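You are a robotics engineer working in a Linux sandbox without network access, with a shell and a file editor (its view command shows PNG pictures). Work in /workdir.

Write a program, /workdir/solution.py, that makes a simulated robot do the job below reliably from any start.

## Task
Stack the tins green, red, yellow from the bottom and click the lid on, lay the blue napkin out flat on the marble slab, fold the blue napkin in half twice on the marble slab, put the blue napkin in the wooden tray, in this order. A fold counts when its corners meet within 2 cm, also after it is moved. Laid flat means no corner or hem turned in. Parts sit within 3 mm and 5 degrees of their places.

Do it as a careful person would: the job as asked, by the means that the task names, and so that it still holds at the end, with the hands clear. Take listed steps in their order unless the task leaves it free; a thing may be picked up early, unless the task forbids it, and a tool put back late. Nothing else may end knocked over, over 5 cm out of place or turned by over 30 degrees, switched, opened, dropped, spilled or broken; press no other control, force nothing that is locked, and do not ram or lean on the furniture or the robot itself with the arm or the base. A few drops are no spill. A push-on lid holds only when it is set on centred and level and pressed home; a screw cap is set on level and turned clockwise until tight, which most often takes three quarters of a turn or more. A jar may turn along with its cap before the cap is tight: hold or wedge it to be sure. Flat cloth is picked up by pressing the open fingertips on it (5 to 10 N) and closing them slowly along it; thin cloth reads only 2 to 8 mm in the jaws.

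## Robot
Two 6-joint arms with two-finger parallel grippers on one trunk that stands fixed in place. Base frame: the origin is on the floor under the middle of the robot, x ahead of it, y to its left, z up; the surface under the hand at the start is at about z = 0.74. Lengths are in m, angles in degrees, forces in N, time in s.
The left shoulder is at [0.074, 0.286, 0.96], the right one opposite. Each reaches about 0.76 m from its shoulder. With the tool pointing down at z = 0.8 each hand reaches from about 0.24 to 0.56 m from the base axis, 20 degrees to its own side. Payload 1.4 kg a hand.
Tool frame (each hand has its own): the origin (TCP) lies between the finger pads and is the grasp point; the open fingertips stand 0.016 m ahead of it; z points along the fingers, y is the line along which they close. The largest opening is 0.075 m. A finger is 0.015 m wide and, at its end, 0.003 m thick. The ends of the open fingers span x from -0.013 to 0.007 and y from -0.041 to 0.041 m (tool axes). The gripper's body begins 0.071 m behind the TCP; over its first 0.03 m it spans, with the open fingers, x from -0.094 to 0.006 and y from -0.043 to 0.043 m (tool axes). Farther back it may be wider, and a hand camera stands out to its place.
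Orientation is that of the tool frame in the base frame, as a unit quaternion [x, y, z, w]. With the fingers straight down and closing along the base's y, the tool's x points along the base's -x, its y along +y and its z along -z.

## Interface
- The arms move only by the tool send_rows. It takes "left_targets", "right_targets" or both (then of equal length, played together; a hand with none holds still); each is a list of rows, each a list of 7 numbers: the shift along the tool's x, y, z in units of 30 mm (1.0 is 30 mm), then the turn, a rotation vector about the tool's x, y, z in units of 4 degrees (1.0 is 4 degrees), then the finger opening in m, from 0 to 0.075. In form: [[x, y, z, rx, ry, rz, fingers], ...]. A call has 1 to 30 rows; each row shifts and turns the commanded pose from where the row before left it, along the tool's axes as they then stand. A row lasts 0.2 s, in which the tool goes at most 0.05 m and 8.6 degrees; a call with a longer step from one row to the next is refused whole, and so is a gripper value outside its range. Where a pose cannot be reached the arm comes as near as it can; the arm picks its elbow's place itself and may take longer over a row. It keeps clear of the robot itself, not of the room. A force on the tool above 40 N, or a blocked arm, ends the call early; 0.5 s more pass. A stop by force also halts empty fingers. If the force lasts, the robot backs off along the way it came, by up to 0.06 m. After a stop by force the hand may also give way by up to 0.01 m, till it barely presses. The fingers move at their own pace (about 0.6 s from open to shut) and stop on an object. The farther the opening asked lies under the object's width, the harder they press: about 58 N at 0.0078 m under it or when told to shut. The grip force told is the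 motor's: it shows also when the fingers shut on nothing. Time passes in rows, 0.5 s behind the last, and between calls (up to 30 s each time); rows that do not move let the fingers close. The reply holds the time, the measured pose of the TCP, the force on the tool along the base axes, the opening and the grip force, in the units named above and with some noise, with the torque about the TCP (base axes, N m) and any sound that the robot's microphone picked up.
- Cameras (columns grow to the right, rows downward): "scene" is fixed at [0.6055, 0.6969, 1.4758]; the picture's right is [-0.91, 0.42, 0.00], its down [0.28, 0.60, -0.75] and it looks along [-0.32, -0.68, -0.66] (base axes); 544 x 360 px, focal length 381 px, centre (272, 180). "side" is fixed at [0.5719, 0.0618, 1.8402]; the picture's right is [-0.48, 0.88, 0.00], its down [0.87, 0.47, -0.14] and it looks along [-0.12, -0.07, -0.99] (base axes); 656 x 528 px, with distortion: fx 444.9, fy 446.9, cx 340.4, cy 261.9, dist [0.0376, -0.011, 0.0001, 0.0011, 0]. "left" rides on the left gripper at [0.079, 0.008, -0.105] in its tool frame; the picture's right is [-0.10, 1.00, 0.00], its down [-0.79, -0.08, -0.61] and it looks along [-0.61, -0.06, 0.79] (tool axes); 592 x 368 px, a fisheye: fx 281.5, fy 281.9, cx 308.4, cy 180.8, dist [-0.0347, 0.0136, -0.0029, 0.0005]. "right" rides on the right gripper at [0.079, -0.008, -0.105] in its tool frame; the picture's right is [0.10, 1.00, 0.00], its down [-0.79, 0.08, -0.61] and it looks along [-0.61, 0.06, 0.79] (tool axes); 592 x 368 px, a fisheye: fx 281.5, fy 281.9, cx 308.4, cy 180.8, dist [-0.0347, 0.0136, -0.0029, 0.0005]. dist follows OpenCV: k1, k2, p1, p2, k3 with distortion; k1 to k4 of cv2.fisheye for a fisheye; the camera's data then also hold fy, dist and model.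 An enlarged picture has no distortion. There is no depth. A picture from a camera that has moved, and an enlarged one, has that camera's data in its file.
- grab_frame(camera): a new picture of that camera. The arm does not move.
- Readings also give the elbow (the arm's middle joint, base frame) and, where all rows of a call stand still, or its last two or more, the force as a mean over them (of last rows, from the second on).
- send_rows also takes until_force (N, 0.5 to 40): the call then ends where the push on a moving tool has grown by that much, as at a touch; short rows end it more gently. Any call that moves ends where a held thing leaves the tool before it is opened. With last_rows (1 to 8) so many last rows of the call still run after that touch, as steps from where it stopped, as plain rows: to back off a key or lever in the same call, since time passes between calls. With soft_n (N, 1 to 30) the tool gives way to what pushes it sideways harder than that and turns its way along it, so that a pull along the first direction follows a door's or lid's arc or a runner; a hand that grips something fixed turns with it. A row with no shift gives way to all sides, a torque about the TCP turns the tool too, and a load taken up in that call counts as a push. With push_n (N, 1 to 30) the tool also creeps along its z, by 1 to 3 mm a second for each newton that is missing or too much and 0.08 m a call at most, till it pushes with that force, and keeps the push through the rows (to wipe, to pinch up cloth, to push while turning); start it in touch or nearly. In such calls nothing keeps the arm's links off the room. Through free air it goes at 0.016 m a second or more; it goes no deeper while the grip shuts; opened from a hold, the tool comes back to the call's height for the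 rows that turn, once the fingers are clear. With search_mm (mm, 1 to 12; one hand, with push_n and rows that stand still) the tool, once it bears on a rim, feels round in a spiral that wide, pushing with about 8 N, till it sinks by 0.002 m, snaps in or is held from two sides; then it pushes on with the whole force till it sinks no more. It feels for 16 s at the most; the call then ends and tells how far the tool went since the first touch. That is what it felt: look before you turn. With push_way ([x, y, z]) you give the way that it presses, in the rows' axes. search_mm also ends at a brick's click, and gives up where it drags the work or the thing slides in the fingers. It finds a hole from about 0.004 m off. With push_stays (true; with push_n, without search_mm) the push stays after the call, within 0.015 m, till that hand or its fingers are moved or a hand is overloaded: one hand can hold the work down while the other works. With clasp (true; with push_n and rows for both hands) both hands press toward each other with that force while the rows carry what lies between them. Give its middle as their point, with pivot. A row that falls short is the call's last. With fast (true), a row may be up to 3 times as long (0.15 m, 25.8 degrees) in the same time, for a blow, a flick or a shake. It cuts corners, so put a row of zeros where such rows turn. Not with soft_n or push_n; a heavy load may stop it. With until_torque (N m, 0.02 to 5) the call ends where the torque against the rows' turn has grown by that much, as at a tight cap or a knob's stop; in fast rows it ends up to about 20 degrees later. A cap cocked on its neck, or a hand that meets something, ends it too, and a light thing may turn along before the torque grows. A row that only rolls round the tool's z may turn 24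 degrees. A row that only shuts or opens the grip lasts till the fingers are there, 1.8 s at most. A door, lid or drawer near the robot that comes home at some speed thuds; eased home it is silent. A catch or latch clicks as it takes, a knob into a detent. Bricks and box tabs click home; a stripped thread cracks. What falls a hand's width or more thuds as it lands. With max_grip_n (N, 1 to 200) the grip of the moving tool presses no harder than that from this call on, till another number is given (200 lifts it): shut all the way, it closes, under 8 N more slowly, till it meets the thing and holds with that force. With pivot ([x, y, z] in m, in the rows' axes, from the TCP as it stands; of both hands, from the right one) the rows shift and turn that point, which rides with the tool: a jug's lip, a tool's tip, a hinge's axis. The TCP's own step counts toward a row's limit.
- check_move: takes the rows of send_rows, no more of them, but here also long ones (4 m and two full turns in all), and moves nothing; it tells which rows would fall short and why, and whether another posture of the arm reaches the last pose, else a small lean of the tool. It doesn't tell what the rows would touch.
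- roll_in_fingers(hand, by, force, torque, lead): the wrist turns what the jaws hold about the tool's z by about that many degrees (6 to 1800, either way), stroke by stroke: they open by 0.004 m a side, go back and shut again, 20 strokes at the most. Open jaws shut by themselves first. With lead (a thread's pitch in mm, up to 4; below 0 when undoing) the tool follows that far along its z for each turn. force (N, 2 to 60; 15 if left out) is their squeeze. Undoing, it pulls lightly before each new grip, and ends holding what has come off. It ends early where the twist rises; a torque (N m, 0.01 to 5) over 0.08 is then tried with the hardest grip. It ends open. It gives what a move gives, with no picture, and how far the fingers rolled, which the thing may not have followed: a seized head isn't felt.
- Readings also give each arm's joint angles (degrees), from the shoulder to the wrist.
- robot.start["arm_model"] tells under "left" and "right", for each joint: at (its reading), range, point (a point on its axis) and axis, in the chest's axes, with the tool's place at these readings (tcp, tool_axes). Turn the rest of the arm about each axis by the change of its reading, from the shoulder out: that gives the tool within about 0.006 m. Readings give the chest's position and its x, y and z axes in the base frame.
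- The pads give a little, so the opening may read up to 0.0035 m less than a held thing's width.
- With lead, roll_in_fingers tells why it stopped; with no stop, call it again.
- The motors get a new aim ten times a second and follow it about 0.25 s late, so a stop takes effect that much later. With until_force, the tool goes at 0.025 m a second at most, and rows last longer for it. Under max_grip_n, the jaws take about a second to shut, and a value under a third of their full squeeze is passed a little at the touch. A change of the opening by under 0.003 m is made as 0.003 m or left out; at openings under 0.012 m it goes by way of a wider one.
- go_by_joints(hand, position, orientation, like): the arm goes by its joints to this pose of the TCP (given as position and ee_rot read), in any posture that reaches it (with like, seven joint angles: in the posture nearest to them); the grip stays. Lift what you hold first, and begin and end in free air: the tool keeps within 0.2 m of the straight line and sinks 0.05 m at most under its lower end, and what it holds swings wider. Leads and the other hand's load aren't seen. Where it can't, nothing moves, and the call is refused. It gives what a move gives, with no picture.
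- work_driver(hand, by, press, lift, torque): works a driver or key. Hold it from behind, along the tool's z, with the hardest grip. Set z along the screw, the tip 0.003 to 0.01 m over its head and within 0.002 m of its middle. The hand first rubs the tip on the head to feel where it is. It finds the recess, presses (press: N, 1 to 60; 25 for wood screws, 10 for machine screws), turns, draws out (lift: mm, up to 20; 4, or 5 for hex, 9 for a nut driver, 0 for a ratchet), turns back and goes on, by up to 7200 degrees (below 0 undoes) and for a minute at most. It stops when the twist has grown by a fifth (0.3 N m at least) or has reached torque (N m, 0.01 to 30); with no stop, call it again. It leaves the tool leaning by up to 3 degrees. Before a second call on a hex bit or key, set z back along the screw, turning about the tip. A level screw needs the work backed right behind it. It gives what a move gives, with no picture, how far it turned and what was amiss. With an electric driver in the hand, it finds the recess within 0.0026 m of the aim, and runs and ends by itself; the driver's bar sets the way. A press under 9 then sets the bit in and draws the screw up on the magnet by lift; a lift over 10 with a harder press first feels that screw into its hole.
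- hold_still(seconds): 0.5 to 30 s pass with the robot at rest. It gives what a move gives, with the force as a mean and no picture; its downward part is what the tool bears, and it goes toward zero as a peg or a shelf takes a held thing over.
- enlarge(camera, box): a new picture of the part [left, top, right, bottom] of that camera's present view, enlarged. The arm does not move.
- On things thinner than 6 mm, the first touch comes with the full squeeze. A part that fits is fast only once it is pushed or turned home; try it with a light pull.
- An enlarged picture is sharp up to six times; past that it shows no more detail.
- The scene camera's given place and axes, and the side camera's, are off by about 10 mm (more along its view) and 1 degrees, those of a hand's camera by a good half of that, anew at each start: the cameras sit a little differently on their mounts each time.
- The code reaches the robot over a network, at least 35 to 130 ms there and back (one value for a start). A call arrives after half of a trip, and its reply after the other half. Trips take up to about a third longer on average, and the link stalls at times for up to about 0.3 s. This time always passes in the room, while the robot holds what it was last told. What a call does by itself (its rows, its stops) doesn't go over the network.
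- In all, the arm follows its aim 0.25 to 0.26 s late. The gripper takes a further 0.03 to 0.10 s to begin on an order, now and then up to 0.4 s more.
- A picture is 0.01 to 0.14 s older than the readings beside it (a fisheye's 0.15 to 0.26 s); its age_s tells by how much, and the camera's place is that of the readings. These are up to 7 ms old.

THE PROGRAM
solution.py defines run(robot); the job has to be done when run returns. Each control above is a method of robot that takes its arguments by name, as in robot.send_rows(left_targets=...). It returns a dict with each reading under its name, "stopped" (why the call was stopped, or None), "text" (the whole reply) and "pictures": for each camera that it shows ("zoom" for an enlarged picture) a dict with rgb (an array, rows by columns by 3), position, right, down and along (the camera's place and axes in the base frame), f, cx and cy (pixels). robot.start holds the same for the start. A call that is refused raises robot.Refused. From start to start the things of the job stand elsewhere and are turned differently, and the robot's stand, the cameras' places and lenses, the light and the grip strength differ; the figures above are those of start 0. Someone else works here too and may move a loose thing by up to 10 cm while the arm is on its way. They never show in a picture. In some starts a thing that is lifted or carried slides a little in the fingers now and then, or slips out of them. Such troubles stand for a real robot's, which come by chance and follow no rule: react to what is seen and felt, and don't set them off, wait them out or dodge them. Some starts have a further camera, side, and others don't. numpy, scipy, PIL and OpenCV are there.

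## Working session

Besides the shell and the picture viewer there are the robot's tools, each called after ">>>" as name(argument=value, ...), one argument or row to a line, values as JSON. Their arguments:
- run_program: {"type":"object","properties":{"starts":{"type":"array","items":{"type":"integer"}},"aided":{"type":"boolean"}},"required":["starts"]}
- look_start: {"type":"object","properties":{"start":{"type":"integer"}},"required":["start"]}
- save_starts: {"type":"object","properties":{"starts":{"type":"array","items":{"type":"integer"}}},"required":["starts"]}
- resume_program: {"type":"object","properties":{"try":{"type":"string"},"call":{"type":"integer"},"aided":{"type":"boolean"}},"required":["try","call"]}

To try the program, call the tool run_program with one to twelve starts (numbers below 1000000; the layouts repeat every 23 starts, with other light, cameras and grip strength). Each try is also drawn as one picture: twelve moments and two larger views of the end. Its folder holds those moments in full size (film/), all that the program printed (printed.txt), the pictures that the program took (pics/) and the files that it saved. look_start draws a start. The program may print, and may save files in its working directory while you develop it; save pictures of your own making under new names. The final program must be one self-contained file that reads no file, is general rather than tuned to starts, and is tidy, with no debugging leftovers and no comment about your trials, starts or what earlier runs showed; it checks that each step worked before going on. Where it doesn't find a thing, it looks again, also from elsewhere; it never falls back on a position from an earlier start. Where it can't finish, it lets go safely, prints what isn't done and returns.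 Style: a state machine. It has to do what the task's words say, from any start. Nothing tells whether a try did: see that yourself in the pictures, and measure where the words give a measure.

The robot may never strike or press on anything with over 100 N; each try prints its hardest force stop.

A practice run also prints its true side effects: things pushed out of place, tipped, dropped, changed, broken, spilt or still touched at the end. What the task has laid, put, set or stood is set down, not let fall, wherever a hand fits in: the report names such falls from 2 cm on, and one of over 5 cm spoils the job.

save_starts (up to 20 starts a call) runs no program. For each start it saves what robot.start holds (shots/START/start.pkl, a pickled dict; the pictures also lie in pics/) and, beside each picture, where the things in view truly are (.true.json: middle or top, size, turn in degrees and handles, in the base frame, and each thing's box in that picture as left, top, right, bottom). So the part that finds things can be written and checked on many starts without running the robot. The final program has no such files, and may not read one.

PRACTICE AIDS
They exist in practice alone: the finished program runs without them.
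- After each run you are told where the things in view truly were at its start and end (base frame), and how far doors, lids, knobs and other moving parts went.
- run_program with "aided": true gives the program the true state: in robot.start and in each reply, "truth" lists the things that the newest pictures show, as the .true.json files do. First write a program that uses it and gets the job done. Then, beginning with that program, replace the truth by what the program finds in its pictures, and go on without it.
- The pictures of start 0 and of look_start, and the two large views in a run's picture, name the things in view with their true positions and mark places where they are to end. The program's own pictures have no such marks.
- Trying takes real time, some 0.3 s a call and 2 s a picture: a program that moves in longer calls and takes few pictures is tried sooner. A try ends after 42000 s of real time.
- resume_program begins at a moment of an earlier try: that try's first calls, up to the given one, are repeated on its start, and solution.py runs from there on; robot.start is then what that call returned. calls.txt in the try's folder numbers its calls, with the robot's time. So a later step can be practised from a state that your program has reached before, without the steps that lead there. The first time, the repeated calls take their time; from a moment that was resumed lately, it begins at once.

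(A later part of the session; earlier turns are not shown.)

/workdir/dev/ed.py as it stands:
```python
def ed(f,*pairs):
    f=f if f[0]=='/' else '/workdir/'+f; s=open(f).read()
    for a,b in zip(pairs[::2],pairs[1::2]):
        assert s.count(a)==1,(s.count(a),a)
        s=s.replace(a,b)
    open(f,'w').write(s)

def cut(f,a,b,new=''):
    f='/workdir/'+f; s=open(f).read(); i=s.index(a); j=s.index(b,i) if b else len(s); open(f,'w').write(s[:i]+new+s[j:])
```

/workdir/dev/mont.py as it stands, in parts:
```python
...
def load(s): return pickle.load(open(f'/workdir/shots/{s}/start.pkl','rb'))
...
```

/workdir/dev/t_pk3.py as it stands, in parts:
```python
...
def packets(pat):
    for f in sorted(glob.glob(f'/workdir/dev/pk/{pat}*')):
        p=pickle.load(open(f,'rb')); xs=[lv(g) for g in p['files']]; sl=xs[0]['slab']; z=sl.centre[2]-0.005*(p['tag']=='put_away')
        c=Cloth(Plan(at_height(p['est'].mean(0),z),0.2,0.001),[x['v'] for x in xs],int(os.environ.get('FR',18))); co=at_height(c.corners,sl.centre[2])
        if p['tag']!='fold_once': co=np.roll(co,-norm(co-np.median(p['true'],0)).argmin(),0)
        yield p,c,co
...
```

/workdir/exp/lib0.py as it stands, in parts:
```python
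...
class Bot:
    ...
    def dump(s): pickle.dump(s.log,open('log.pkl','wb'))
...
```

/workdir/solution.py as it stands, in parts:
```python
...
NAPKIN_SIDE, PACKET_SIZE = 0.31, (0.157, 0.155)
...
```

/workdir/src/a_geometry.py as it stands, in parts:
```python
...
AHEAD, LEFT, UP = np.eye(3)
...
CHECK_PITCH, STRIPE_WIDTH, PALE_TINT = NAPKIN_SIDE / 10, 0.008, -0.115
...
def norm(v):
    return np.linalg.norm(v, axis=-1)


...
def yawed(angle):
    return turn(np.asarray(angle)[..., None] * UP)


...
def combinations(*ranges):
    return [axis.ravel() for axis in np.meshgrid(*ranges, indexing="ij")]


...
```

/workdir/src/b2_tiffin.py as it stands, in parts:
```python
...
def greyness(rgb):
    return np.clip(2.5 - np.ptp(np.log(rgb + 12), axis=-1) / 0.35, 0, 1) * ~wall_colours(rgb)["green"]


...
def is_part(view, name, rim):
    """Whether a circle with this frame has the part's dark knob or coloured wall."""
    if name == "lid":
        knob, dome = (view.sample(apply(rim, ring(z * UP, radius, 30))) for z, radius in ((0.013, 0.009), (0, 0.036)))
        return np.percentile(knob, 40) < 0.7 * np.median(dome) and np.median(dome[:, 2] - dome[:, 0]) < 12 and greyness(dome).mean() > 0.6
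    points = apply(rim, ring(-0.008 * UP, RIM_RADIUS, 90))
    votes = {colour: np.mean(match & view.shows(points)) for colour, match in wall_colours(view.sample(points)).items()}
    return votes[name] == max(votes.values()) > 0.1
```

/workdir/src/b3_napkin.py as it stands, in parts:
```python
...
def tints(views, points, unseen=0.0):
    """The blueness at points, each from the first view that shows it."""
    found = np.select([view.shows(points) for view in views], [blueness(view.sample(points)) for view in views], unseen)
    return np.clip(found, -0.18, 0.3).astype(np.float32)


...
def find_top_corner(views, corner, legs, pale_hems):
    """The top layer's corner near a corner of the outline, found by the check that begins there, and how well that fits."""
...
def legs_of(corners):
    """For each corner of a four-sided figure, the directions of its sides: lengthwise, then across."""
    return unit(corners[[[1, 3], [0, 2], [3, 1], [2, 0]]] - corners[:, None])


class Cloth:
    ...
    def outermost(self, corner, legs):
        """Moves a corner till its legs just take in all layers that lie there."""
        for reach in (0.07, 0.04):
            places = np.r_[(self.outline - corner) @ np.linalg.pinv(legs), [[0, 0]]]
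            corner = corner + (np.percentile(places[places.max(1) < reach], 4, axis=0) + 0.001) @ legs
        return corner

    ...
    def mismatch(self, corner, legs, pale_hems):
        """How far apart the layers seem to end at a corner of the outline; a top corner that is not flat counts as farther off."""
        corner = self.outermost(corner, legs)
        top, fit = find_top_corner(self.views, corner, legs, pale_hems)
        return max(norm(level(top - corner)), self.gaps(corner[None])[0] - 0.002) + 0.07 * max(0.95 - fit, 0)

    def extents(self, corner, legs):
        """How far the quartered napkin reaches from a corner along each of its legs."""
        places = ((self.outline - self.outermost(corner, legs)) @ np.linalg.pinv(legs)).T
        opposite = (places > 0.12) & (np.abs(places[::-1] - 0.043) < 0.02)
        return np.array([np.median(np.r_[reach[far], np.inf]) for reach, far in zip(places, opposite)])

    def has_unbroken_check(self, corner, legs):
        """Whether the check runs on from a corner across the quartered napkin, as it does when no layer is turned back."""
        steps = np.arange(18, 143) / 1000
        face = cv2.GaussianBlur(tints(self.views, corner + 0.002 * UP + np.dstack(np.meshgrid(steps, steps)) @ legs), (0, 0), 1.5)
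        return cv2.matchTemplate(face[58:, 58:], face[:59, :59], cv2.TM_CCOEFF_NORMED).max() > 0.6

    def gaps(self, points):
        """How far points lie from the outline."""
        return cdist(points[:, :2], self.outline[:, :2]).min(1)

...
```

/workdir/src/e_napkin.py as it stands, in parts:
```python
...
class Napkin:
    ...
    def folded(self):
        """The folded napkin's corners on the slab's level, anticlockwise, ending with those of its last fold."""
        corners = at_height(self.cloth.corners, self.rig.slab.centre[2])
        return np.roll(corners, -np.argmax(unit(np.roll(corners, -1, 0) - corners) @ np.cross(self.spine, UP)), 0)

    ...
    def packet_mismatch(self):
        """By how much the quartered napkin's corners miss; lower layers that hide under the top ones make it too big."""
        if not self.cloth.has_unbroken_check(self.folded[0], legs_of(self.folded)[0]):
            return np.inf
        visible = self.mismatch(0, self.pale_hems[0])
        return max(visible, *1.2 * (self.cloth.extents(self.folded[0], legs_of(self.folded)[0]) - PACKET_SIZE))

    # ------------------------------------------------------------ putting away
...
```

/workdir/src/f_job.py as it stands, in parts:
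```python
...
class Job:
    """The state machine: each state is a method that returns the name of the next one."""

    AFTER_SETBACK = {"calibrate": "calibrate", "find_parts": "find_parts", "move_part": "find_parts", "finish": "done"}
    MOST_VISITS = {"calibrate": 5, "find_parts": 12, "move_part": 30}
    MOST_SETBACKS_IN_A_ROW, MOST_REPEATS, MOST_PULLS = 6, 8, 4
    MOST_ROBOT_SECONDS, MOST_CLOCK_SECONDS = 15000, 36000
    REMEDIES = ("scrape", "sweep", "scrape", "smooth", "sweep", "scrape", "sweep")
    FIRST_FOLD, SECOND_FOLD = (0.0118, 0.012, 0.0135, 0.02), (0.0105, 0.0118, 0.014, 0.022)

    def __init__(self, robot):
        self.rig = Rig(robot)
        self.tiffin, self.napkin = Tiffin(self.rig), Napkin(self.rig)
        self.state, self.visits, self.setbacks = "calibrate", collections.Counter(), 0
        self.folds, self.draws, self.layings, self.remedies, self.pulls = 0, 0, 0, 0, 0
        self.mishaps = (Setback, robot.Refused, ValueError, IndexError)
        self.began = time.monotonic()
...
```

```bash
cd /workdir/dev; grep -n "free_lead" ../src/d_tiffin.py; cat > t_pk7.py <<'E'
from t_pk3 import *
import sys
def ftc(views, corner, legs, pale_hems, turn):
    steps = np.arange(-12, 72) / 1000
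    points = corner + 0.002 * UP + np.dstack(np.meshgrid(steps, steps)) @ legs @ yawed(turn).T
    stripes = [(np.arange(0.5, 40) / 1000 + STRIPE_WIDTH * (not pale)) % CHECK_PITCH < STRIPE_WIDTH for pale in pale_hems]
    check = np.outer(2 - stripes[1], 2 - stripes[0]).astype(np.float32)
    fits = cv2.matchTemplate(*(cv2.GaussianBlur(image, (0, 0), 1.5) for image in (tints(views, points), check)), cv2.TM_CCOEFF_NORMED)
    off=((points-corner)@np.linalg.pinv(legs))[:len(fits), :len(fits)]
    sc=fits - 5 * norm(points - corner)[:len(fits), :len(fits)]-(off.min(-1)<-0.0075)
    best = np.unravel_index(np.argmax(sc), fits.shape)
    return sc[best],off[best], fits[best],turn
rows=[]
for pat in sys.argv[1:]:
  for p,c,co in packets(pat):
    T=p['true']; legs=legs_of(co)[0]; b=c.outermost(co[0],legs); f,fit=find_top_corner(c.views,b,legs,p['pale'][0]); e=c.mismatch(co[0],legs,p['pale'][0]); inv=np.linalg.pinv(legs)
    alts=[ftc(c.views,b,legs,p['pale'][0],t) for t in np.radians(np.arange(-15,16,5))]
    rows.append(dict(pat=pat,name=f"{p['d'].split('/')[-1][:3]}_{p['d'].split('start')[1]}@{p['n']}",t=cdist(T[:,:2],T[:,:2]).max(),t3=cdist(T,T).max(),e=e,f=(f-b)@inv,fit=fit,alts=alts,ext=c.extents(co[0],legs),ok=c.has_unbroken_check(co[0],legs),T=(T-b)@inv,z=T[:,2]-co[0,2],gap=c.gaps(b[None])[0]))
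  pickle.dump(rows,open(f'rows7_{pat}.pkl','wb'))
E
time (python t_pk7.py fold_twice & python t_pk7.py put_away; wait); cat > t_pk8.py <<'E'
import pickle,numpy as np
mm=lambda x:(np.clip(x,-.999,.999)*1e3).round().astype(int).tolist()
for pat in('fold_twice','put_away'):
  print(pat)
  for r in sorted(pickle.load(open(f'rows7_{pat}.pkl','rb')),key=lambda r:r['t3']):
    if not r['ok']: 
        if r['t3']<0.022: print(r['name'],'broken',mm(r['t3']))
        continue
    a=max(r['alts'],key=lambda a:a[0])
    print(r['name'],'t',mm(r['t']),mm(r['t3']),'e',mm(r['e']),'f',*mm(r['f']),f"{r['fit']:.2f}",'|',*mm(a[1]),f"{a[2]:.2f}",round(np.degrees(a[3])),'gap',mm(r['gap']),'ext',*mm(r['ext']-[.157,.155]))
E
python t_pk8.py
```

```text
16:        self.free_lead = np.zeros(6)
148:        self.free_lead = arm.aim - arm.angles
203:        self.free_lead = arm.aim - arm.angles
225:            rig.swing({arm: arm.angles + self.free_lead}, 0.01)
fold_twice
224_105@632 t 5 8 e 4 f 1 4 0.96 | 1 4 0.96 0 gap 3 ext 4 2
236_177@788 t 6 9 e 7 f 2 5 0.92 | 4 3 0.97 5 gap 3 ext 3 3
235_166@964 t 9 9 e 8 f 6 5 0.96 | 6 5 0.96 0 gap 4 ext 0 -1
235_168@622 t 7 10 e 6 f 5 4 0.97 | 5 4 0.97 0 gap 3 ext 5 8
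236_174@1124 t 9 10 e 9 f 4 8 0.95 | 4 8 0.95 0 gap 2 ext 3 4
226_158@659 t 10 10 e 12 f 2 9 0.91 | 3 7 0.92 5 gap 2 ext 5 0
226_155@997 t 11 11 e 16 f 3 0 0.77 | 2 30 0.98 0 gap 5 ext 3 0
236_175@779 t 10 11 e 23 f 7 8 0.78 | 11 5 0.89 10 gap 3 ext 7 4
236_179@722 t 10 12 e 16 f 1 10 0.86 | 3 8 0.91 5 gap 7 ext 2 3
226_138@983 t 6 12 e 11 f 1 7 0.90 | 1 7 0.90 0 gap 4 ext 5 4
226_142@1082 t 9 12 e 8 f -1 8 0.95 | -1 8 0.95 0 gap 5 ext 7 9
224_101@1444 t 13 14 e 8 f 4 1 0.92 | 4 1 0.92 0 gap 8 ext 2 2
224_99@766 t 14 14 e 5 f 3 3 0.93 | 5 1 0.94 5 gap 2 ext 9 4
236_181@844 t 13 14 e 18 f 9 4 0.83 | 11 3 0.90 5 gap 3 ext 2 2
224_93@1032 t 14 14 e 14 f 4 13 0.95 | 4 13 0.95 0 gap 2 ext 3 2
235_165@1106 t 14 14 e 22 f 11 14 0.89 | 12 12 0.95 5 gap 3 ext 1 5
226_142@616 t 15 15 e 7 f 1 6 0.93 | 1 6 0.93 0 gap 3 ext 5 4
224_110@1410 t 16 16 e 2 f -1 2 0.97 | -1 2 0.97 0 gap 2 ext 0 0
236_179@1244 broken 17
236_189@774 t 16 17 e 37 f 4 14 0.64 | 0 18 0.89 -10 gap 10 ext 7 8
225_117@816 t 11 18 e 17 f 1 9 0.84 | 2 7 0.87 5 gap 9 ext 6 1
226_154@1351 t 15 18 e 26 f 4 11 0.74 | 32 10 0.88 -5 gap 4 ext 4 3
235_173@701 t 16 18 e 12 f 1 10 0.92 | -1 12 0.94 -5 gap 6 ext 5 5
224_102@540 t 18 19 e 9 f 1 9 0.95 | 1 9 0.95 0 gap 9 ext 8 3
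224_97@1602 t 17 19 e 7 f -1 0 0.94 | -1 0 0.94 0 gap 9 ext 5 1
224_110@706 broken 19
235_173@1136 broken 20
236_163@1084 t 18 20 e 10 f 4 0 0.87 | 4 0 0.87 0 gap 7 ext 8 -1
224_101@870 t 20 20 e 10 f -2 2 0.90 | 0 1 0.89 5 gap 8 ext 1 7
236_167@654 t 17 20 e 35 f 28 9 0.87 | 2 6 0.81 5 gap 5 ext 7 3
236_192@620 t 18 20 e 9 f 6 2 0.90 | 4 4 0.90 -5 gap 1 ext 2 1
224_103@658 t 17 21 e 6 f 1 3 0.91 | 1 3 0.91 0 gap 4 ext 4 2
226_139@1214 broken 21
224_103@948 t 22 22 e 14 f 9 4 0.89 | 11 2 0.90 5 gap 7 ext 3 7
225_133@807 t 22 22 e 5 f 3 3 0.93 | 3 3 0.93 0 gap 6 ext 2 7
235_176@718 t 23 23 e 11 f 0 10 0.94 | -2 11 0.97 -5 gap 0 ext 4 3
226_140@787 t 16 24 e 12 f -1 7 0.88 | -1 7 0.88 0 gap 7 ext 8 -7
226_143@850 t 24 24 e 10 f 3 9 0.95 | 3 9 0.95 0 gap 5 ext 0 11
226_139@641 t 23 24 e 17 f -1 17 0.97 | -1 17 0.97 0 gap 5 ext 3 5
235_172@912 t 19 24 e 12 f 2 8 0.90 | 2 8 0.90 0 gap 3 ext -1 7
225_123@1422 t 22 25 e 24 f 5 15 0.83 | 3 16 0.86 -5 gap 6 ext 1 -3
225_127@538 t 24 25 e 12 f 11 3 0.97 | 11 3 0.97 0 gap 10 ext 4 8
235_171@703 t 22 25 e 14 f 3 8 0.87 | 1 9 0.91 -5 gap 8 ext 2 1
225_127@1110 t 24 25 e 18 f -1 18 0.97 | -1 18 0.97 0 gap 14 ext 1 10
224_102@1354 t 24 26 e 17 f 8 13 0.94 | 6 15 0.96 -5 gap 14 ext 8 7
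225_126@770 t 26 26 e 24 f 5 12 0.80 | 3 14 0.85 -5 gap 8 ext 3 8
224_108@1514 t 26 28 e 31 f 10 1 0.64 | 10 30 0.94 5 gap 11 ext 7 6
225_129@926 t 27 28 e 23 f -2 17 0.86 | -2 17 0.86 0 gap 11 ext 15 5
226_146@927 t 27 29 e 19 f 14 3 0.89 | 16 1 0.90 5 gap 5 ext 5 6
225_119@844 t 28 29 e 21 f 4 12 0.83 | 4 12 0.83 0 gap 4 ext 3 9
224_92@1391 t 29 29 e 9 f 8 4 0.97 | 8 4 0.97 0 gap 8 ext 12 4
235_172@637 t 19 35 e 51 f 28 7 0.62 | 30 9 0.86 -5 gap 7 ext 3 -3
225_119@1346 t 40 40 e 15 f 1 14 0.93 | 1 14 0.93 0 gap 13 ext -5 17
225_135@679 t 65 65 e 19 f 7 15 0.91 | 7 15 0.91 0 gap 3 ext 13 6
224_109@1627 t 165 165 e 32 f 2 28 0.90 | 2 30 0.96 0 gap 4 ext 16 -12
put_away
235_168@662 t 6 7 e 3 f 2 1 0.96 | 2 1 0.96 0 gap 5 ext 2 7
224_101@1489 t 7 7 e 7 f 0 1 0.93 | 0 1 0.93 0 gap 8 ext 3 5
226_155@1050 t 7 7 e 8 f -2 1 0.88 | -2 1 0.88 0 gap 5 ext -1 2
236_177@829 t 8 9 e 7 f 0 5 0.92 | 0 5 0.92 0 gap 2 ext -1 0
235_166@1004 t 11 11 e 6 f 2 5 0.95 | 2 5 0.95 0 gap 5 ext -1 1
236_174@1164 t 11 13 e 10 f 1 9 0.93 | 1 9 0.93 0 gap 1 ext -1 4
226_142@1121 t 13 13 e 11 f -1 10 0.93 | -1 10 0.93 0 gap 7 ext 5 7
224_110@1450 t 15 15 e 2 f -1 2 0.96 | -1 2 0.96 0 gap 2 ext 0 1
224_97@1642 t 13 16 e 6 f -2 -2 0.94 | -2 -2 0.94 0 gap 7 ext 9 2
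226_142@654 t 16 16 e 18 f -1 14 0.89 | -1 14 0.89 0 gap 8 ext 1 6
226_138@1026 t 15 16 e 19 f 0 14 0.88 | 0 14 0.88 0 gap 8 ext 5 0
235_173@753 t 16 16 e 20 f 1 12 0.84 | 29 9 0.97 -5 gap 9 ext 7 12
236_163@1128 t 17 18 e 9 f 1 1 0.90 | 1 1 0.90 0 gap 8 ext 6 3
236_192@659 t 17 19 e 10 f 6 1 0.90 | 6 1 0.90 0 gap 3 ext 4 4
235_173@1175 t 19 19 e 23 f 16 4 0.87 | 17 2 0.92 5 gap 7 ext 14 5
224_101@918 t 20 20 e 21 f -1 8 0.79 | -1 8 0.79 0 gap 12 ext 7 9
224_110@746 broken 20
226_139@1266 broken 20
225_127@582 t 20 20 e 14 f 12 4 0.94 | 12 4 0.94 0 gap 13 ext 2 6
235_176@760 t 21 21 e 7 f -3 6 0.94 | -3 6 0.94 0 gap 6 ext 5 4
224_108@1557 t 21 21 e 30 f 7 8 0.67 | 9 35 0.88 10 gap 11 ext 3 9
226_154@1397 t 20 22 e 38 f 28 12 0.84 | 28 12 0.84 0 gap 3 ext 2 5
235_172@951 t 17 22 e 11 f -1 7 0.89 | -1 7 0.89 0 gap 8 ext 1 12
235_171@811 t 22 25 e 18 f 5 6 0.80 | 5 6 0.80 0 gap 6 ext 3 0
224_102@581 t 25 25 e 20 f 2 17 0.91 | 1 19 0.92 -5 gap 15 ext 13 14
225_127@1155 t 25 26 e 18 f -2 17 0.94 | 0 15 0.94 5 gap 8 ext 3 13
224_108@950 t 25 26 e 24 f 6 8 0.85 | 7 7 0.85 5 gap 19 ext 8 5
224_102@1397 t 25 26 e 19 f 10 13 0.93 | 10 13 0.93 0 gap 17 ext 11 12
224_92@1437 t 28 28 e 7 f 3 5 0.94 | 3 5 0.94 0 gap 9 ext 8 1
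226_158@701 t 29 29 e 35 f 28 18 0.94 | 27 20 0.94 -5 gap 12 ext 13 9
225_117@871 t 30 32 e 37 f 27 17 0.89 | 25 19 0.91 -5 gap 16 ext 11 8
226_146@966 t 31 33 e 23 f 14 7 0.85 | 17 4 0.87 5 gap 10 ext 15 7
225_119@1386 t 40 41 e 19 f -1 16 0.91 | -1 16 0.91 0 gap 17 ext 3 16
real	0m5.878s
user	0m9.192s
sys	0m0.512s
```

```bash
cd /workdir/dev; cat > t_pk9.py <<'E'
import pickle,numpy as np,itertools
from scipy.optimize import least_squares
R=[r for p in('fold_twice','put_away') for r in pickle.load(open(f'rows7_{p}.pkl','rb')) if r['ok']]
def feats(r):
    al=[a for a in r['alts'] if np.abs(a[1]).max()<0.024] or r['alts']
    a=max(al,key=lambda a:a[0]); ex=np.clip(r['ext']-[.157,.155],-.03,.03)*1e3
    return dict(f=min(np.linalg.norm(a[1])*1e3,24),fit=max(.95-a[2],0)*100,gap=r['gap']*1e3,ext=ex.max(),exs=np.maximum(ex,0).sum(),rot=np.degrees(a[3]),fmin=min(a[1].min()*1e3,8),e=min(max(r['e']*1e3,1.2*ex.max()),30))
F=[feats(r) for r in R]; y=np.minimum([r['t3']*1e3 for r in R],32); good=y<=19.5
def auc(p): return (p[good][:,None]<p[~good]).mean()
print(len(R),good.sum(),'present',auc(np.array([f['e'] for f in F])))
out=[]
for k in(2,3,4,5):
  for ks in itertools.combinations(['f','fit','gap','ext','exs','rot','fmin'],k):
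    X=np.array([[1]+[f[q] for q in ks] for f in F]); w=np.linalg.lstsq(X,y,rcond=None)[0]; H=np.diag(X@np.linalg.pinv(X)); p=y-(y-X@w)/(1-H)
    out.append((np.std(p-y),auc(p),ks,w.round(2),X@w))
out.sort(key=lambda o:o[0])
for o in out[:10]: print(round(o[0],2),round(o[1],2),*o[2:4])
o=[o for o in out if o[2]==('f','fit','gap','ext')][0]; print(o[:4])
for p,t,r in sorted(zip(o[4],y,R),key=lambda x:x[0]):
    if r['name']>'23': print(r['pat'][:3],r['name'],round(p,1),round(t),round(r['t']*1e3),end=' | ')
for th in(15,16,17,18,19,20,21): print('\n',th,(o[4]<th).sum(),(y[o[4]<th]<=20).mean().round(2),np.mean([r['t']<=.02 for r,p in zip(R,o[4]) if p<th]).round(2),end='')
e=np.array([f['e'] for f in F])
for th in(9,10.5,12,14,18,23): print('\n e',th,(e<th).sum(),(y[e<th]<=20).mean().round(2),np.mean([r['t']<=.02 for r,p in zip(R,e) if p<th]).round(2),end='')
E
python t_pk9.py
```

```text
82 39 present 0.7483601669648181
5.14 0.8 ('f', 'fit', 'gap', 'ext', 'exs') [ 8.65  0.39  0.18  0.37  1.27 -0.52]
5.22 0.8 ('f', 'fit', 'ext', 'exs', 'rot') [ 9.82  0.34  0.23  1.45 -0.46 -0.32]
5.24 0.79 ('f', 'fit', 'gap', 'ext') [8.87 0.32 0.19 0.27 0.68]
5.24 0.79 ('f', 'fit', 'ext', 'exs') [ 9.42  0.42  0.19  1.25 -0.37]
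5.27 0.78 ('f', 'fit', 'ext') [9.43 0.36 0.2  0.81]
5.28 0.79 ('f', 'fit', 'ext', 'rot') [ 9.78  0.28  0.23  0.87 -0.28]
5.28 0.8 ('f', 'fit', 'gap', 'ext', 'rot') [ 9.29  0.26  0.22  0.21  0.76 -0.24]
5.29 0.81 ('fit', 'gap', 'ext', 'exs', 'rot') [10.67  0.24  0.34  1.4  -0.42 -0.38]
5.31 0.79 ('f', 'fit', 'ext', 'exs', 'fmin') [ 9.37  0.39  0.19  1.29 -0.38  0.13]
5.31 0.79 ('f', 'fit', 'gap', 'ext', 'fmin') [8.85 0.31 0.19 0.27 0.69 0.07]
(np.float64(5.237739415178408), np.float64(0.793082886106142), ('f', 'fit', 'gap', 'ext'), array([8.87, 0.32, 0.19, 0.27, 0.68]))
put 236_177@829 12.0 9 8 | fol 235_166@964 12.7 9 9 | put 235_166@1004 12.8 11 11 | fol 236_192@620 13.1 20 18 | fol 236_177@788 13.7 9 6 | fol 236_174@1124 15.1 10 9 | put 236_174@1164 15.1 13 11 | fol 235_176@718 15.2 23 23 | put 236_192@659 15.3 19 17 | put 235_168@662 15.6 7 6 | fol 236_181@844 15.6 14 13 | put 236_163@1128 16.1 18 17 | fol 236_179@722 16.2 12 10 | put 235_176@760 16.3 21 21 | fol 235_171@703 16.4 25 22 | fol 235_168@622 17.0 10 7 | put 235_171@811 17.9 25 22 | fol 235_172@912 18.1 24 19 | fol 235_173@701 18.2 18 16 | fol 235_165@1106 18.6 14 14 | fol 236_163@1084 18.9 20 18 | fol 236_167@654 19.7 20 17 | fol 236_175@779 19.8 11 10 | put 235_172@951 22.5 22 17 | fol 236_189@774 23.7 17 16 | fol 235_172@637 25.3 32 19 | put 235_173@1175 26.2 19 19 | put 235_173@753 27.2 16 16 | 
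 15 11 0.82 1.0
 16 22 0.86 0.95
 17 30 0.77 0.83
 18 33 0.73 0.79
 19 42 0.69 0.79
 20 49 0.67 0.8
 21 56 0.64 0.77
 e 9 17 0.82 0.88
 e 10.5 26 0.73 0.85
 e 12 36 0.69 0.83
 e 14 41 0.66 0.8
 e 18 51 0.59 0.73
 e 23 68 0.56 0.66
```

```bash
cd /workdir/dev; cat >> t_pk9.py <<'E'
print()
v=np.array([r['e']*1e3 for r in R]); ex=np.array([f['ext'] for f in F]); t2=np.array([r['t'] for r in R])
for a,b in((.5,.5),(.5,.7),(.4,.8),(.45,1),(.3,1)):
    p=a*v+b*np.maximum(ex,0); print(a,b,round(auc(p),2),[(th,int((p<th).sum()),float((y[p<th]<=20).mean().round(2)),float((t2[p<th]<=.02).mean().round(2))) for th in(8,9,10,11,12,14,16)])
p=.4*v+.8*np.maximum(ex,0)
for q,t,r in sorted(zip(p,y,R),key=lambda x:x[0]):
    if r['name']>'23': print(r['pat'][:3],r['name'],round(q,1),round(t),round(r['t']*1e3),end=' | ')
E
python t_pk9.py | tail -6; echo; cd ../runs; for d in 236_*; do echo $d $(grep "RESULT fold_once\|RESULT fold_twice" $d/log.txt | awk '{printf "%s %s=%s; ",$2,$5,$6}') $(tail -1 $d/log.txt); done
```

```text
0.5 0.5 0.79 [(8, 27, 0.78, 0.85), (9, 36, 0.75, 0.83), (10, 42, 0.69, 0.83), (11, 48, 0.62, 0.75), (12, 51, 0.63, 0.76), (14, 57, 0.6, 0.72), (16, 64, 0.58, 0.69)]
0.5 0.7 0.8 [(8, 20, 0.8, 0.9), (9, 26, 0.77, 0.85), (10, 32, 0.75, 0.81), (11, 41, 0.73, 0.85), (12, 46, 0.65, 0.78), (14, 55, 0.6, 0.73), (16, 57, 0.6, 0.72)]
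0.4 0.8 0.8 [(8, 22, 0.73, 0.82), (9, 30, 0.8, 0.87), (10, 38, 0.74, 0.82), (11, 45, 0.67, 0.8), (12, 50, 0.66, 0.78), (14, 56, 0.62, 0.73), (16, 62, 0.6, 0.71)]
0.45 1 0.8 [(8, 11, 0.82, 1.0), (9, 21, 0.76, 0.86), (10, 26, 0.77, 0.85), (11, 32, 0.78, 0.84), (12, 39, 0.72, 0.79), (14, 49, 0.65, 0.78), (16, 54, 0.63, 0.74)]
0.3 1 0.79 [(8, 26, 0.77, 0.85), (9, 31, 0.74, 0.81), (10, 36, 0.69, 0.78), (11, 42, 0.67, 0.76), (12, 52, 0.65, 0.77), (14, 55, 0.65, 0.76), (16, 63, 0.59, 0.7)]
put 235_166@1004 3.2 11 11 | put 236_177@829 3.2 9 8 | fol 235_166@964 3.5 9 9 | fol 236_192@620 5.3 20 18 | fol 236_177@788 5.6 9 6 | put 235_168@662 6.7 7 6 | fol 236_174@1124 6.8 10 9 | put 236_192@659 7.0 19 17 | put 235_176@760 7.2 21 21 | put 236_174@1164 7.2 13 11 | fol 235_176@718 7.4 23 23 | fol 235_171@703 7.4 25 22 | put 236_163@1128 8.1 18 17 | fol 235_168@622 8.7 10 7 | fol 236_179@722 8.8 12 10 | fol 236_181@844 8.9 14 13 | fol 235_173@701 9.2 18 16 | put 235_171@811 9.7 25 22 | fol 235_172@912 10.2 24 19 | fol 236_163@1084 10.4 20 18 | fol 235_165@1106 12.8 14 14 | put 235_172@951 14.0 22 17 | fol 236_175@779 14.8 11 10 | put 235_173@753 17.7 16 16 | fol 236_167@654 19.4 20 17 | put 235_173@1175 20.0 19 19 | fol 236_189@774 20.8 17 16 | fol 235_172@637 22.5 32 19 | 
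236_start162 1272s fold_once=15; [1001 1597s 4681r] END
236_start163 1496s fold_once=9; 1662s fold_twice=10; [1135 1734s 3854r] END
236_start164 1104s fold_once=5; 1273s fold_twice=9999; [1221 1694s 4662r] END
236_start167 777s fold_once=9; 905s fold_twice=35; 1623s fold_once=15; [1126 1757s 4754r] END
236_start174 1098s fold_once=23; 1514s fold_once=6; 1665s fold_twice=9; [1171 1737s 4484r] END
236_start175 935s fold_once=9; 1097s fold_twice=23; [1068 1653s 4718r] END
236_start177 919s fold_once=5; 1073s fold_twice=7; [1061 1564s 4739r] END
236_start179 842s fold_once=5; 1031s fold_twice=16; 1732s fold_once=5; 1926s fold_twice=22; [1245 1926s 5090r] END
236_start181 934s fold_once=3; 1094s fold_twice=18; 1635s fold_once=27; [1163 1694s 4663r] END
236_start189 1059s fold_once=12; 1203s fold_twice=38; [1070 1688s 4617r] END
236_start192 750s fold_once=11; 894s fold_twice=14; 1306s fold_once=9; 1442s fold_twice=9999; 1826s fold_once=23; [1188 1826s 4857r] END
236_start194 738s fold_once=13; 1306s fold_once=11; 1744s fold_twice=9999; [1131 1793s 4637r] END
```

```bash
cd /workdir/dev; cat > /tmp/e.py <<'E'
from ed import ed
ed('src/e_napkin.py',
'''        """By how much the quartered napkin's corners miss; lower layers that hide under the top ones make it too big."""
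''','''        """By how much the quartered napkin's corners miss, judged by those in view and, for the hidden ones, by its excess size."""
''',
'''        return max(visible, *1.2 * (self.cloth.extents(self.folded[0], legs_of(self.folded)[0]) - PACKET_SIZE))
''','''        excess = self.cloth.extents(self.folded[0], legs_of(self.folded)[0]) - PACKET_SIZE
        return 0.5 * visible + 0.8 * excess.max(initial=0)
''')
ed('src/f_job.py','(0.0105, 0.0118, 0.014, 0.022)','(0.011, 0.012, 0.016, 0.022)')
ed('src/b2_tiffin.py',
'''        return np.percentile(knob, 40) < 0.7 * np.median(dome) and np.median(dome[:, 2] - dome[:, 0]) < 12 and greyness(dome).mean() > 0.6
''','''        is_steel = np.median(dome[:, 2] - dome[:, 0]) < 12 and greyness(dome).mean() > 0.6
        return is_steel and np.percentile(knob, 40) < 0.7 * np.median(dome)
''')
E
PYTHONPATH=. python /tmp/e.py; cd ..; for n in 87 220 226; do sed -n "${n}p" src/e_cloth.py; done; mkdir -p bak/237; cp src/*.py bak/237/
cat src/*.py > solution.py; cat >> solution.py <<'E'


def run(robot):
    job = Job(robot)
    if robot.start.get("truth"):
        job.MOST_VISITS = {**job.MOST_VISITS, "find_napkin": 0}
    job.run()
E
python -c "import solution"; python -m pyflakes solution.py 2>&1 | head
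```

```text
        return lambda poses, yaws: 3 * np.minimum(self.rig.strain(arm, pose(turned @ poses[:, :3, :3], way[:, None]), 0.025, (), NO_ARM), 2).mean(0)
        """Takes a corner that overhangs the slab by its faces, so that it can be turned over ahead onto a goal; returns the grip's slant."""
        unders = pose(grips[:, :3, :3], at_height(corner + depth * legs.sum(0), rig.table)) @ pose(np.eye(3), -gape / 2 * sides[:, None] * LEFT)
python3.13: No module named pyflakes
```

>>> run_program(
  starts=[181,164,143,166,51,78,134,168,170,178,172,176],
  aided=true,
)

```text
start 181: the program ran to its end; ended at 711 s after 686 calls; force stops 0; side effects: none; picture: runs/237_start181/film.png
truly, at the start (base frame, m): green tiffin tin middle [0.391, 0.264, 0.763], turned -160.0 degrees; red tiffin tin middle [0.431, -0.243, 0.763], turned 177.0 degrees; yellow tiffin tin middle [0.388, 0.417, 0.763], turned 16.0 degrees; tiffin lid middle [0.453, -0.358, 0.754], turned 98.0 degrees; blue napkin middle [0.627, -0.312, 0.761], its own corners [[0.616, -0.297, 0.741], [0.724, -0.296, 0.741], [0.639, -0.253, 0.741], [0.496, -0.283, 0.744]], 19% lying open; marble slab top [0.51, -0.01, 0.75], turned -90.0 degrees; lunch tray top [0.577, 0.303, 0.745], turned -88.0 degrees; wooden tray middle [0.577, 0.303, 0.751], turned -88.0 degrees
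truly, at the end (base frame, m): green tiffin tin middle [0.389, 0.262, 0.763], turned -158.0 degrees; red tiffin tin middle [0.39, 0.263, 0.803], turned -30.0 degrees; yellow tiffin tin middle [0.39, 0.263, 0.843], turned 13.0 degrees; tiffin lid middle [0.39, 0.263, 0.874], turned -169.0 degrees; blue napkin middle [0.627, -0.312, 0.761], its own corners [[0.616, -0.297, 0.741], [0.724, -0.296, 0.741], [0.639, -0.253, 0.741], [0.496, -0.283, 0.744]], 19% lying open; marble slab top [0.51, -0.01, 0.75], turned -90.0 degrees; lunch tray top [0.577, 0.303, 0.745], turned -88.0 degrees
Not done: lay the napkin flat and fold it; fold the napkin a second time; put the napkin in the tray.

start 164: the program ran to its end; ended at 317 s after 288 calls; force stops 0; side effects: none; picture: runs/237_start164/film.png
truly, at the start (base frame, m): green tiffin tin middle [0.268, 0.246, 0.763], turned 179.0 degrees; red tiffin tin middle [0.286, -0.251, 0.763], turned -85.0 degrees; yellow tiffin tin middle [0.269, 0.382, 0.763], turned 123.0 degrees; tiffin lid middle [0.315, -0.394, 0.754], turned 178.0 degrees; blue napkin middle [0.485, -0.387, 0.766], its own corners [[0.471, -0.356, 0.741], [0.58, -0.354, 0.741], [0.487, -0.323, 0.741], [0.365, -0.42, 0.741]], 17% lying open; marble slab top [0.41, -0.01, 0.75], turned -90.0 degrees; lunch tray top [0.461, 0.31, 0.745], turned -87.0 degrees; wooden tray middle [0.461, 0.31, 0.751], turned -87.0 degrees
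truly, at the end (base frame, m): green tiffin tin middle [0.268, 0.246, 0.763], turned 179.0 degrees; red tiffin tin middle [0.268, 0.247, 0.803], turned -106.0 degrees; yellow tiffin tin middle [0.268, 0.247, 0.843], turned 122.0 degrees; tiffin lid middle [0.268, 0.247, 0.874], turned -99.0 degrees; blue napkin middle [0.485, -0.387, 0.766], its own corners [[0.471, -0.356, 0.741], [0.58, -0.354, 0.741], [0.487, -0.323, 0.741], [0.365, -0.42, 0.741]], 17% lying open; marble slab top [0.41, -0.01, 0.75], turned -90.0 degrees; lunch tray top [0.461, 0.31, 0.745], turned -87.0 degrees; wooden tray middle [0.461, 0.31, 0.751], turned -87.0 degrees
Not done: lay the napkin flat and fold it; fold the napkin a second time; put the napkin in the tray.

start 143: the program ran to its end; ended at 325 s after 308 calls; force stops 0; side effects: none; picture: runs/237_start143/film.png
truly, at the start (base frame, m): green tiffin tin middle [0.27, 0.437, 0.763], turned 123.0 degrees; red tiffin tin middle [0.344, -0.074, 0.763], turned -98.0 degrees; yellow tiffin tin middle [0.278, 0.566, 0.763], turned -89.0 degrees; tiffin lid middle [0.375, -0.193, 0.754], turned -13.0 degrees; blue napkin middle [0.513, -0.114, 0.762], its own corners [[0.524, -0.086, 0.741], [0.611, -0.138, 0.744], [0.543, -0.067, 0.755], [0.422, -0.077, 0.741]], 18% lying open; marble slab top [0.41, 0.19, 0.75], turned -90.0 degrees; lunch tray top [0.51, 0.513, 0.745], turned -84.0 degrees; wooden tray middle [0.51, 0.513, 0.751], turned -84.0 degrees
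truly, at the end (base frame, m): green tiffin tin middle [0.271, 0.438, 0.763], turned 123.0 degrees; red tiffin tin middle [0.271, 0.438, 0.803], turned -16.0 degrees; yellow tiffin tin middle [0.272, 0.439, 0.843], turned -89.0 degrees; tiffin lid middle [0.272, 0.439, 0.874], turned 129.0 degrees; blue napkin middle [0.53, -0.087, 0.761], its own corners [[0.55, -0.076, 0.74], [0.594, -0.168, 0.747], [0.585, -0.075, 0.755], [0.522, -0.005, 0.741]], 17% lying open; marble slab top [0.41, 0.19, 0.75], turned -90.0 degrees; lunch tray top [0.51, 0.513, 0.745], turned -84.0 degrees; wooden tray middle [0.51, 0.513, 0.751], turned -84.0 degrees
Not done: lay the napkin flat and fold it; fold the napkin a second time; put the napkin in the tray.

start 166: the program ran to its end; ended at 343 s after 303 calls; force stops 0; side effects: none; picture: runs/237_start166/film.png
truly, at the start (base frame, m): green tiffin tin middle [0.27, 0.437, 0.763], turned 123.0 degrees; red tiffin tin middle [0.344, -0.074, 0.763], turned -98.0 degrees; yellow tiffin tin middle [0.278, 0.566, 0.763], turned -89.0 degrees; tiffin lid middle [0.375, -0.193, 0.754], turned -13.0 degrees; blue napkin middle [0.513, -0.114, 0.762], its own corners [[0.524, -0.086, 0.741], [0.611, -0.138, 0.744], [0.543, -0.066, 0.755], [0.422, -0.077, 0.741]], 18% lying open; marble slab top [0.41, 0.19, 0.75], turned -90.0 degrees; lunch tray top [0.51, 0.513, 0.745], turned -84.0 degrees; wooden tray middle [0.51, 0.513, 0.751], turned -84.0 degrees
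truly, at the end (base frame, m): green tiffin tin middle [0.27, 0.436, 0.763], turned 126.0 degrees; red tiffin tin middle [0.269, 0.437, 0.803], turned -12.0 degrees; yellow tiffin tin middle [0.269, 0.438, 0.843], turned -85.0 degrees; tiffin lid middle [0.269, 0.438, 0.874], turned 127.0 degrees; blue napkin middle [0.531, -0.088, 0.761], its own corners [[0.551, -0.078, 0.74], [0.594, -0.17, 0.746], [0.585, -0.076, 0.755], [0.529, -0.009, 0.741]], 17% lying open; marble slab top [0.41, 0.19, 0.75], turned -90.0 degrees; lunch tray top [0.51, 0.513, 0.745], turned -84.0 degrees; wooden tray middle [0.51, 0.513, 0.751], turned -84.0 degrees
Not done: lay the napkin flat and fold it; fold the napkin a second time; put the napkin in the tray.

start 51: the program ran to its end; ended at 317 s after 300 calls; force stops 0; side effects: none; picture: runs/237_start51/film.png
truly, at the start (base frame, m): green tiffin tin middle [0.27, 0.437, 0.763], turned 123.0 degrees; red tiffin tin middle [0.344, -0.074, 0.763], turned -98.0 degrees; yellow tiffin tin middle [0.278, 0.566, 0.763], turned -89.0 degrees; tiffin lid middle [0.375, -0.193, 0.754], turned -13.0 degrees; blue napkin middle [0.513, -0.114, 0.762], its own corners [[0.524, -0.086, 0.741], [0.611, -0.138, 0.744], [0.543, -0.067, 0.755], [0.422, -0.077, 0.741]], 18% lying open; marble slab top [0.41, 0.19, 0.75], turned -90.0 degrees; lunch tray top [0.51, 0.513, 0.745], turned -84.0 degrees; wooden tray middle [0.51, 0.513, 0.751], turned -84.0 degrees
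truly, at the end (base frame, m): green tiffin tin middle [0.271, 0.438, 0.763], turned 123.0 degrees; red tiffin tin middle [0.271, 0.437, 0.803], turned -17.0 degrees; yellow tiffin tin middle [0.271, 0.438, 0.843], turned -89.0 degrees; tiffin lid middle [0.271, 0.438, 0.874], turned 130.0 degrees; blue napkin middle [0.531, -0.089, 0.761], its own corners [[0.551, -0.078, 0.74], [0.594, -0.17, 0.746], [0.585, -0.076, 0.755], [0.529, -0.008, 0.741]], 17% lying open; marble slab top [0.41, 0.19, 0.75], turned -90.0 degrees; lunch tray top [0.51, 0.513, 0.745], turned -84.0 degrees; wooden tray middle [0.51, 0.513, 0.751], turned -84.0 degrees
Not done: lay the napkin flat and fold it; fold the napkin a second time; put the napkin in the tray.

start 78: the program ran to its end; ended at 415 s after 386 calls; force stops 0; side effects: none; picture: runs/237_start78/film.png
truly, at the start (base frame, m): green tiffin tin middle [0.247, 0.169, 0.763], turned -90.0 degrees; red tiffin tin middle [0.252, -0.31, 0.763], turned -76.0 degrees; yellow tiffin tin middle [0.269, 0.29, 0.763], turned 128.0 degrees; tiffin lid middle [0.21, -0.449, 0.754], turned -61.0 degrees; blue napkin middle [0.487, -0.407, 0.765], its own corners [[0.482, -0.379, 0.741], [0.581, -0.429, 0.741], [0.509, -0.363, 0.752], [0.408, -0.371, 0.741]], 16% lying open; marble slab top [0.36, -0.06, 0.75], turned -90.0 degrees; lunch tray top [0.497, 0.27, 0.745], turned -90.0 degrees; wooden tray middle [0.497, 0.27, 0.751], turned -90.0 degrees
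truly, at the end (base frame, m): green tiffin tin middle [0.247, 0.169, 0.763], turned -90.0 degrees; red tiffin tin middle [0.247, 0.169, 0.803], turned 8.0 degrees; yellow tiffin tin middle [0.247, 0.17, 0.843], turned 134.0 degrees; tiffin lid middle [0.247, 0.17, 0.874], turned 12.0 degrees; blue napkin middle [0.487, -0.407, 0.765], its own corners [[0.482, -0.379, 0.741], [0.581, -0.429, 0.741], [0.509, -0.363, 0.752], [0.408, -0.371, 0.741]], 16% lying open; marble slab top [0.36, -0.06, 0.75], turned -90.0 degrees; lunch tray top [0.497, 0.27, 0.745], turned -90.0 degrees; wooden tray middle [0.497, 0.27, 0.751], turned -90.0 degrees
Setback in move_part: stopped in row 7 (right hand): the held thing left the tool; the commanded pose is now the measured one
Not done: lay the napkin flat and fold it; fold the napkin a second time; put the napkin in the tray.

start 134: the program ran to its end; ended at 322 s after 289 calls; force stops 0; side effects: none; picture: runs/237_start134/film.png
truly, at the start (base frame, m): green tiffin tin middle [0.305, 0.286, 0.763], turned -65.0 degrees; red tiffin tin middle [0.314, -0.191, 0.763], turned -94.0 degrees; yellow tiffin tin middle [0.301, 0.412, 0.763], turned -100.0 degrees; tiffin lid middle [0.418, -0.315, 0.754], turned 118.0 degrees; blue napkin middle [0.578, -0.245, 0.765], its own corners [[0.585, -0.218, 0.741], [0.664, -0.288, 0.742], [0.629, -0.214, 0.753], [0.497, -0.205, 0.742]], 16% lying open; marble slab top [0.46, 0.04, 0.75], turned -90.0 degrees; lunch tray top [0.495, 0.361, 0.745], turned -93.0 degrees; wooden tray middle [0.495, 0.361, 0.751], turned -93.0 degrees
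truly, at the end (base frame, m): green tiffin tin middle [0.305, 0.286, 0.763], turned -65.0 degrees; red tiffin tin middle [0.305, 0.286, 0.803], turned -81.0 degrees; yellow tiffin tin middle [0.306, 0.286, 0.843], turned -99.0 degrees; tiffin lid middle [0.306, 0.286, 0.874], turned -97.0 degrees; blue napkin middle [0.578, -0.245, 0.765], its own corners [[0.585, -0.218, 0.741], [0.664, -0.288, 0.742], [0.629, -0.214, 0.753], [0.497, -0.205, 0.742]], 16% lying open; marble slab top [0.46, 0.04, 0.75], turned -90.0 degrees; lunch tray top [0.495, 0.361, 0.745], turned -93.0 degrees; wooden tray middle [0.495, 0.361, 0.751], turned -93.0 degrees
Not done: lay the napkin flat and fold it; fold the napkin a second time; put the napkin in the tray.

start 168: the program ran to its end; ended at 318 s after 301 calls; force stops 0; side effects: none; picture: runs/237_start168/film.png
truly, at the start (base frame, m): green tiffin tin middle [0.336, 0.523, 0.763], turned 39.0 degrees; red tiffin tin middle [0.386, 0.044, 0.763], turned -122.0 degrees; yellow tiffin tin middle [0.346, 0.654, 0.763], turned -77.0 degrees; tiffin lid middle [0.442, -0.085, 0.754], turned 172.0 degrees; blue napkin middle [0.638, 0.003, 0.763], its own corners [[0.634, 0.024, 0.741], [0.712, -0.054, 0.741], [0.673, 0.046, 0.741], [0.528, 0.056, 0.742]], 17% lying open; marble slab top [0.46, 0.29, 0.75], turned -90.0 degrees; lunch tray top [0.53, 0.602, 0.745], turned -90.0 degrees; wooden tray middle [0.53, 0.602, 0.751], turned -90.0 degrees
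truly, at the end (base frame, m): green tiffin tin middle [0.336, 0.523, 0.763], turned 42.0 degrees; red tiffin tin middle [0.336, 0.523, 0.803], turned -41.0 degrees; yellow tiffin tin middle [0.337, 0.523, 0.843], turned -74.0 degrees; tiffin lid middle [0.337, 0.523, 0.874], turned -117.0 degrees; blue napkin middle [0.638, 0.003, 0.763], its own corners [[0.634, 0.024, 0.741], [0.712, -0.054, 0.741], [0.673, 0.046, 0.741], [0.528, 0.056, 0.742]], 17% lying open; marble slab top [0.46, 0.29, 0.75], turned -90.0 degrees; lunch tray top [0.53, 0.602, 0.745], turned -90.0 degrees; wooden tray middle [0.53, 0.602, 0.751], turned -90.0 degrees
Not done: lay the napkin flat and fold it; fold the napkin a second time; put the napkin in the tray.

start 170: the program ran to its end; ended at 405 s after 353 calls; force stops 0; side effects: none; picture: runs/237_start170/film.png
truly, at the start (base frame, m): green tiffin tin middle [0.247, 0.169, 0.763], turned -90.0 degrees; red tiffin tin middle [0.252, -0.31, 0.763], turned -76.0 degrees; yellow tiffin tin middle [0.269, 0.29, 0.763], turned 128.0 degrees; tiffin lid middle [0.21, -0.449, 0.754], turned -61.0 degrees; blue napkin middle [0.487, -0.407, 0.765], its own corners [[0.482, -0.379, 0.741], [0.581, -0.429, 0.741], [0.509, -0.363, 0.752], [0.408, -0.371, 0.741]], 16% lying open; marble slab top [0.36, -0.06, 0.75], turned -90.0 degrees; lunch tray top [0.497, 0.27, 0.745], turned -90.0 degrees; wooden tray middle [0.497, 0.27, 0.751], turned -90.0 degrees
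truly, at the end (base frame, m): green tiffin tin middle [0.247, 0.17, 0.763], turned -90.0 degrees; red tiffin tin middle [0.247, 0.17, 0.803], turned 6.0 degrees; yellow tiffin tin middle [0.246, 0.17, 0.843], turned 125.0 degrees; tiffin lid middle [0.246, 0.17, 0.874], turned 11.0 degrees; blue napkin middle [0.487, -0.407, 0.765], its own corners [[0.482, -0.379, 0.741], [0.581, -0.429, 0.741], [0.509, -0.363, 0.752], [0.408, -0.371, 0.741]], 16% lying open; marble slab top [0.36, -0.06, 0.75], turned -90.0 degrees; lunch tray top [0.497, 0.27, 0.745], turned -90.0 degrees; wooden tray middle [0.497, 0.27, 0.751], turned -90.0 degrees
Not done: lay the napkin flat and fold it; fold the napkin a second time; put the napkin in the tray.

start 178: the program ran to its end; ended at 377 s after 318 calls; force stops 0; side effects: none; picture: runs/237_start178/film.png
truly, at the start (base frame, m): green tiffin tin middle [0.399, 0.152, 0.763], turned -108.0 degrees; red tiffin tin middle [0.382, -0.341, 0.763], turned -87.0 degrees; yellow tiffin tin middle [0.355, 0.289, 0.763], turned -124.0 degrees; tiffin lid middle [0.452, -0.467, 0.754], turned 94.0 degrees; blue napkin middle [0.628, -0.393, 0.762], its own corners [[0.625, -0.359, 0.741], [0.715, -0.406, 0.741], [0.668, -0.347, 0.76], [0.572, -0.343, 0.741]], 15% lying open; marble slab top [0.51, -0.11, 0.75], turned -90.0 degrees; lunch tray top [0.606, 0.217, 0.745], turned -86.0 degrees; wooden tray middle [0.606, 0.217, 0.751], turned -86.0 degrees
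truly, at the end (base frame, m): green tiffin tin middle [0.399, 0.152, 0.763], turned -108.0 degrees; red tiffin tin middle [0.399, 0.152, 0.803], turned -38.0 degrees; yellow tiffin tin middle [0.4, 0.152, 0.843], turned -125.0 degrees; tiffin lid middle [0.4, 0.152, 0.874], turned 166.0 degrees; blue napkin middle [0.628, -0.393, 0.762], its own corners [[0.625, -0.359, 0.741], [0.715, -0.406, 0.741], [0.668, -0.347, 0.76], [0.572, -0.343, 0.741]], 15% lying open; marble slab top [0.51, -0.11, 0.75], turned -90.0 degrees; lunch tray top [0.606, 0.217, 0.745], turned -86.0 degrees
Not done: lay the napkin flat and fold it; fold the napkin a second time; put the napkin in the tray.

start 172: the program ran to its end; ended at 281 s after 249 calls; force stops 0; side effects: none; picture: runs/237_start172/film.png
truly, at the start (base frame, m): green tiffin tin middle [0.204, 0.473, 0.763], turned -143.0 degrees; red tiffin tin middle [0.229, 0.002, 0.763], turned -90.0 degrees; yellow tiffin tin middle [0.226, 0.633, 0.763], turned -52.0 degrees; tiffin lid middle [0.257, -0.121, 0.754], turned 158.0 degrees; blue napkin middle [0.496, -0.026, 0.765], its own corners [[0.506, 0.001, 0.741], [0.571, -0.073, 0.741], [0.549, 0.01, 0.747], [0.41, -0.006, 0.741]], 17% lying open; marble slab top [0.36, 0.24, 0.75], turned -90.0 degrees; lunch tray top [0.44, 0.571, 0.745], turned -89.0 degrees; wooden tray middle [0.44, 0.571, 0.751], turned -89.0 degrees
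truly, at the end (base frame, m): green tiffin tin middle [0.204, 0.473, 0.763], turned -143.0 degrees; red tiffin tin middle [0.204, 0.474, 0.803], turned -19.0 degrees; yellow tiffin tin middle [0.204, 0.475, 0.843], turned -50.0 degrees; tiffin lid middle [0.204, 0.475, 0.874], turned -118.0 degrees; blue napkin middle [0.496, -0.026, 0.765], its own corners [[0.506, 0.001, 0.741], [0.571, -0.073, 0.741], [0.549, 0.01, 0.747], [0.41, -0.006, 0.741]], 17% lying open; marble slab top [0.36, 0.24, 0.75], turned -90.0 degrees; lunch tray top [0.44, 0.571, 0.745], turned -89.0 degrees; wooden tray middle [0.44, 0.571, 0.751], turned -89.0 degrees
Not done: lay the napkin flat and fold it; fold the napkin a second time; put the napkin in the tray.

start 176: the program ran to its end; ended at 299 s after 259 calls; force stops 0; side effects: none; picture: runs/237_start176/film.png
truly, at the start (base frame, m): green tiffin tin middle [0.295, 0.54, 0.763], turned -90.0 degrees; red tiffin tin middle [0.307, 0.056, 0.763], turned -113.0 degrees; yellow tiffin tin middle [0.277, 0.66, 0.763], turned 119.0 degrees; tiffin lid middle [0.272, -0.083, 0.754], turned 131.0 degrees; blue napkin middle [0.556, 0.024, 0.76], its own corners [[0.559, 0.053, 0.741], [0.631, -0.002, 0.742], [0.59, 0.061, 0.778], [0.464, 0.024, 0.741]], 21% lying open; marble slab top [0.41, 0.29, 0.75], turned -90.0 degrees; lunch tray top [0.468, 0.6, 0.745], turned -89.0 degrees; wooden tray middle [0.468, 0.6, 0.751], turned -89.0 degrees
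truly, at the end (base frame, m): green tiffin tin middle [0.295, 0.54, 0.763], turned -90.0 degrees; red tiffin tin middle [0.295, 0.54, 0.803], turned -41.0 degrees; yellow tiffin tin middle [0.295, 0.541, 0.843], turned 119.0 degrees; tiffin lid middle [0.295, 0.541, 0.874], turned -148.0 degrees; blue napkin middle [0.556, 0.024, 0.76], its own corners [[0.559, 0.053, 0.741], [0.631, -0.002, 0.742], [0.59, 0.061, 0.778], [0.464, 0.024, 0.741]], 21% lying open; marble slab top [0.41, 0.29, 0.75], turned -90.0 degrees; lunch tray top [0.468, 0.6, 0.745], turned -89.0 degrees; wooden tray middle [0.468, 0.6, 0.751], turned -89.0 degrees
Not done: lay the napkin flat and fold it; fold the napkin a second time; put the napkin in the tray.
```

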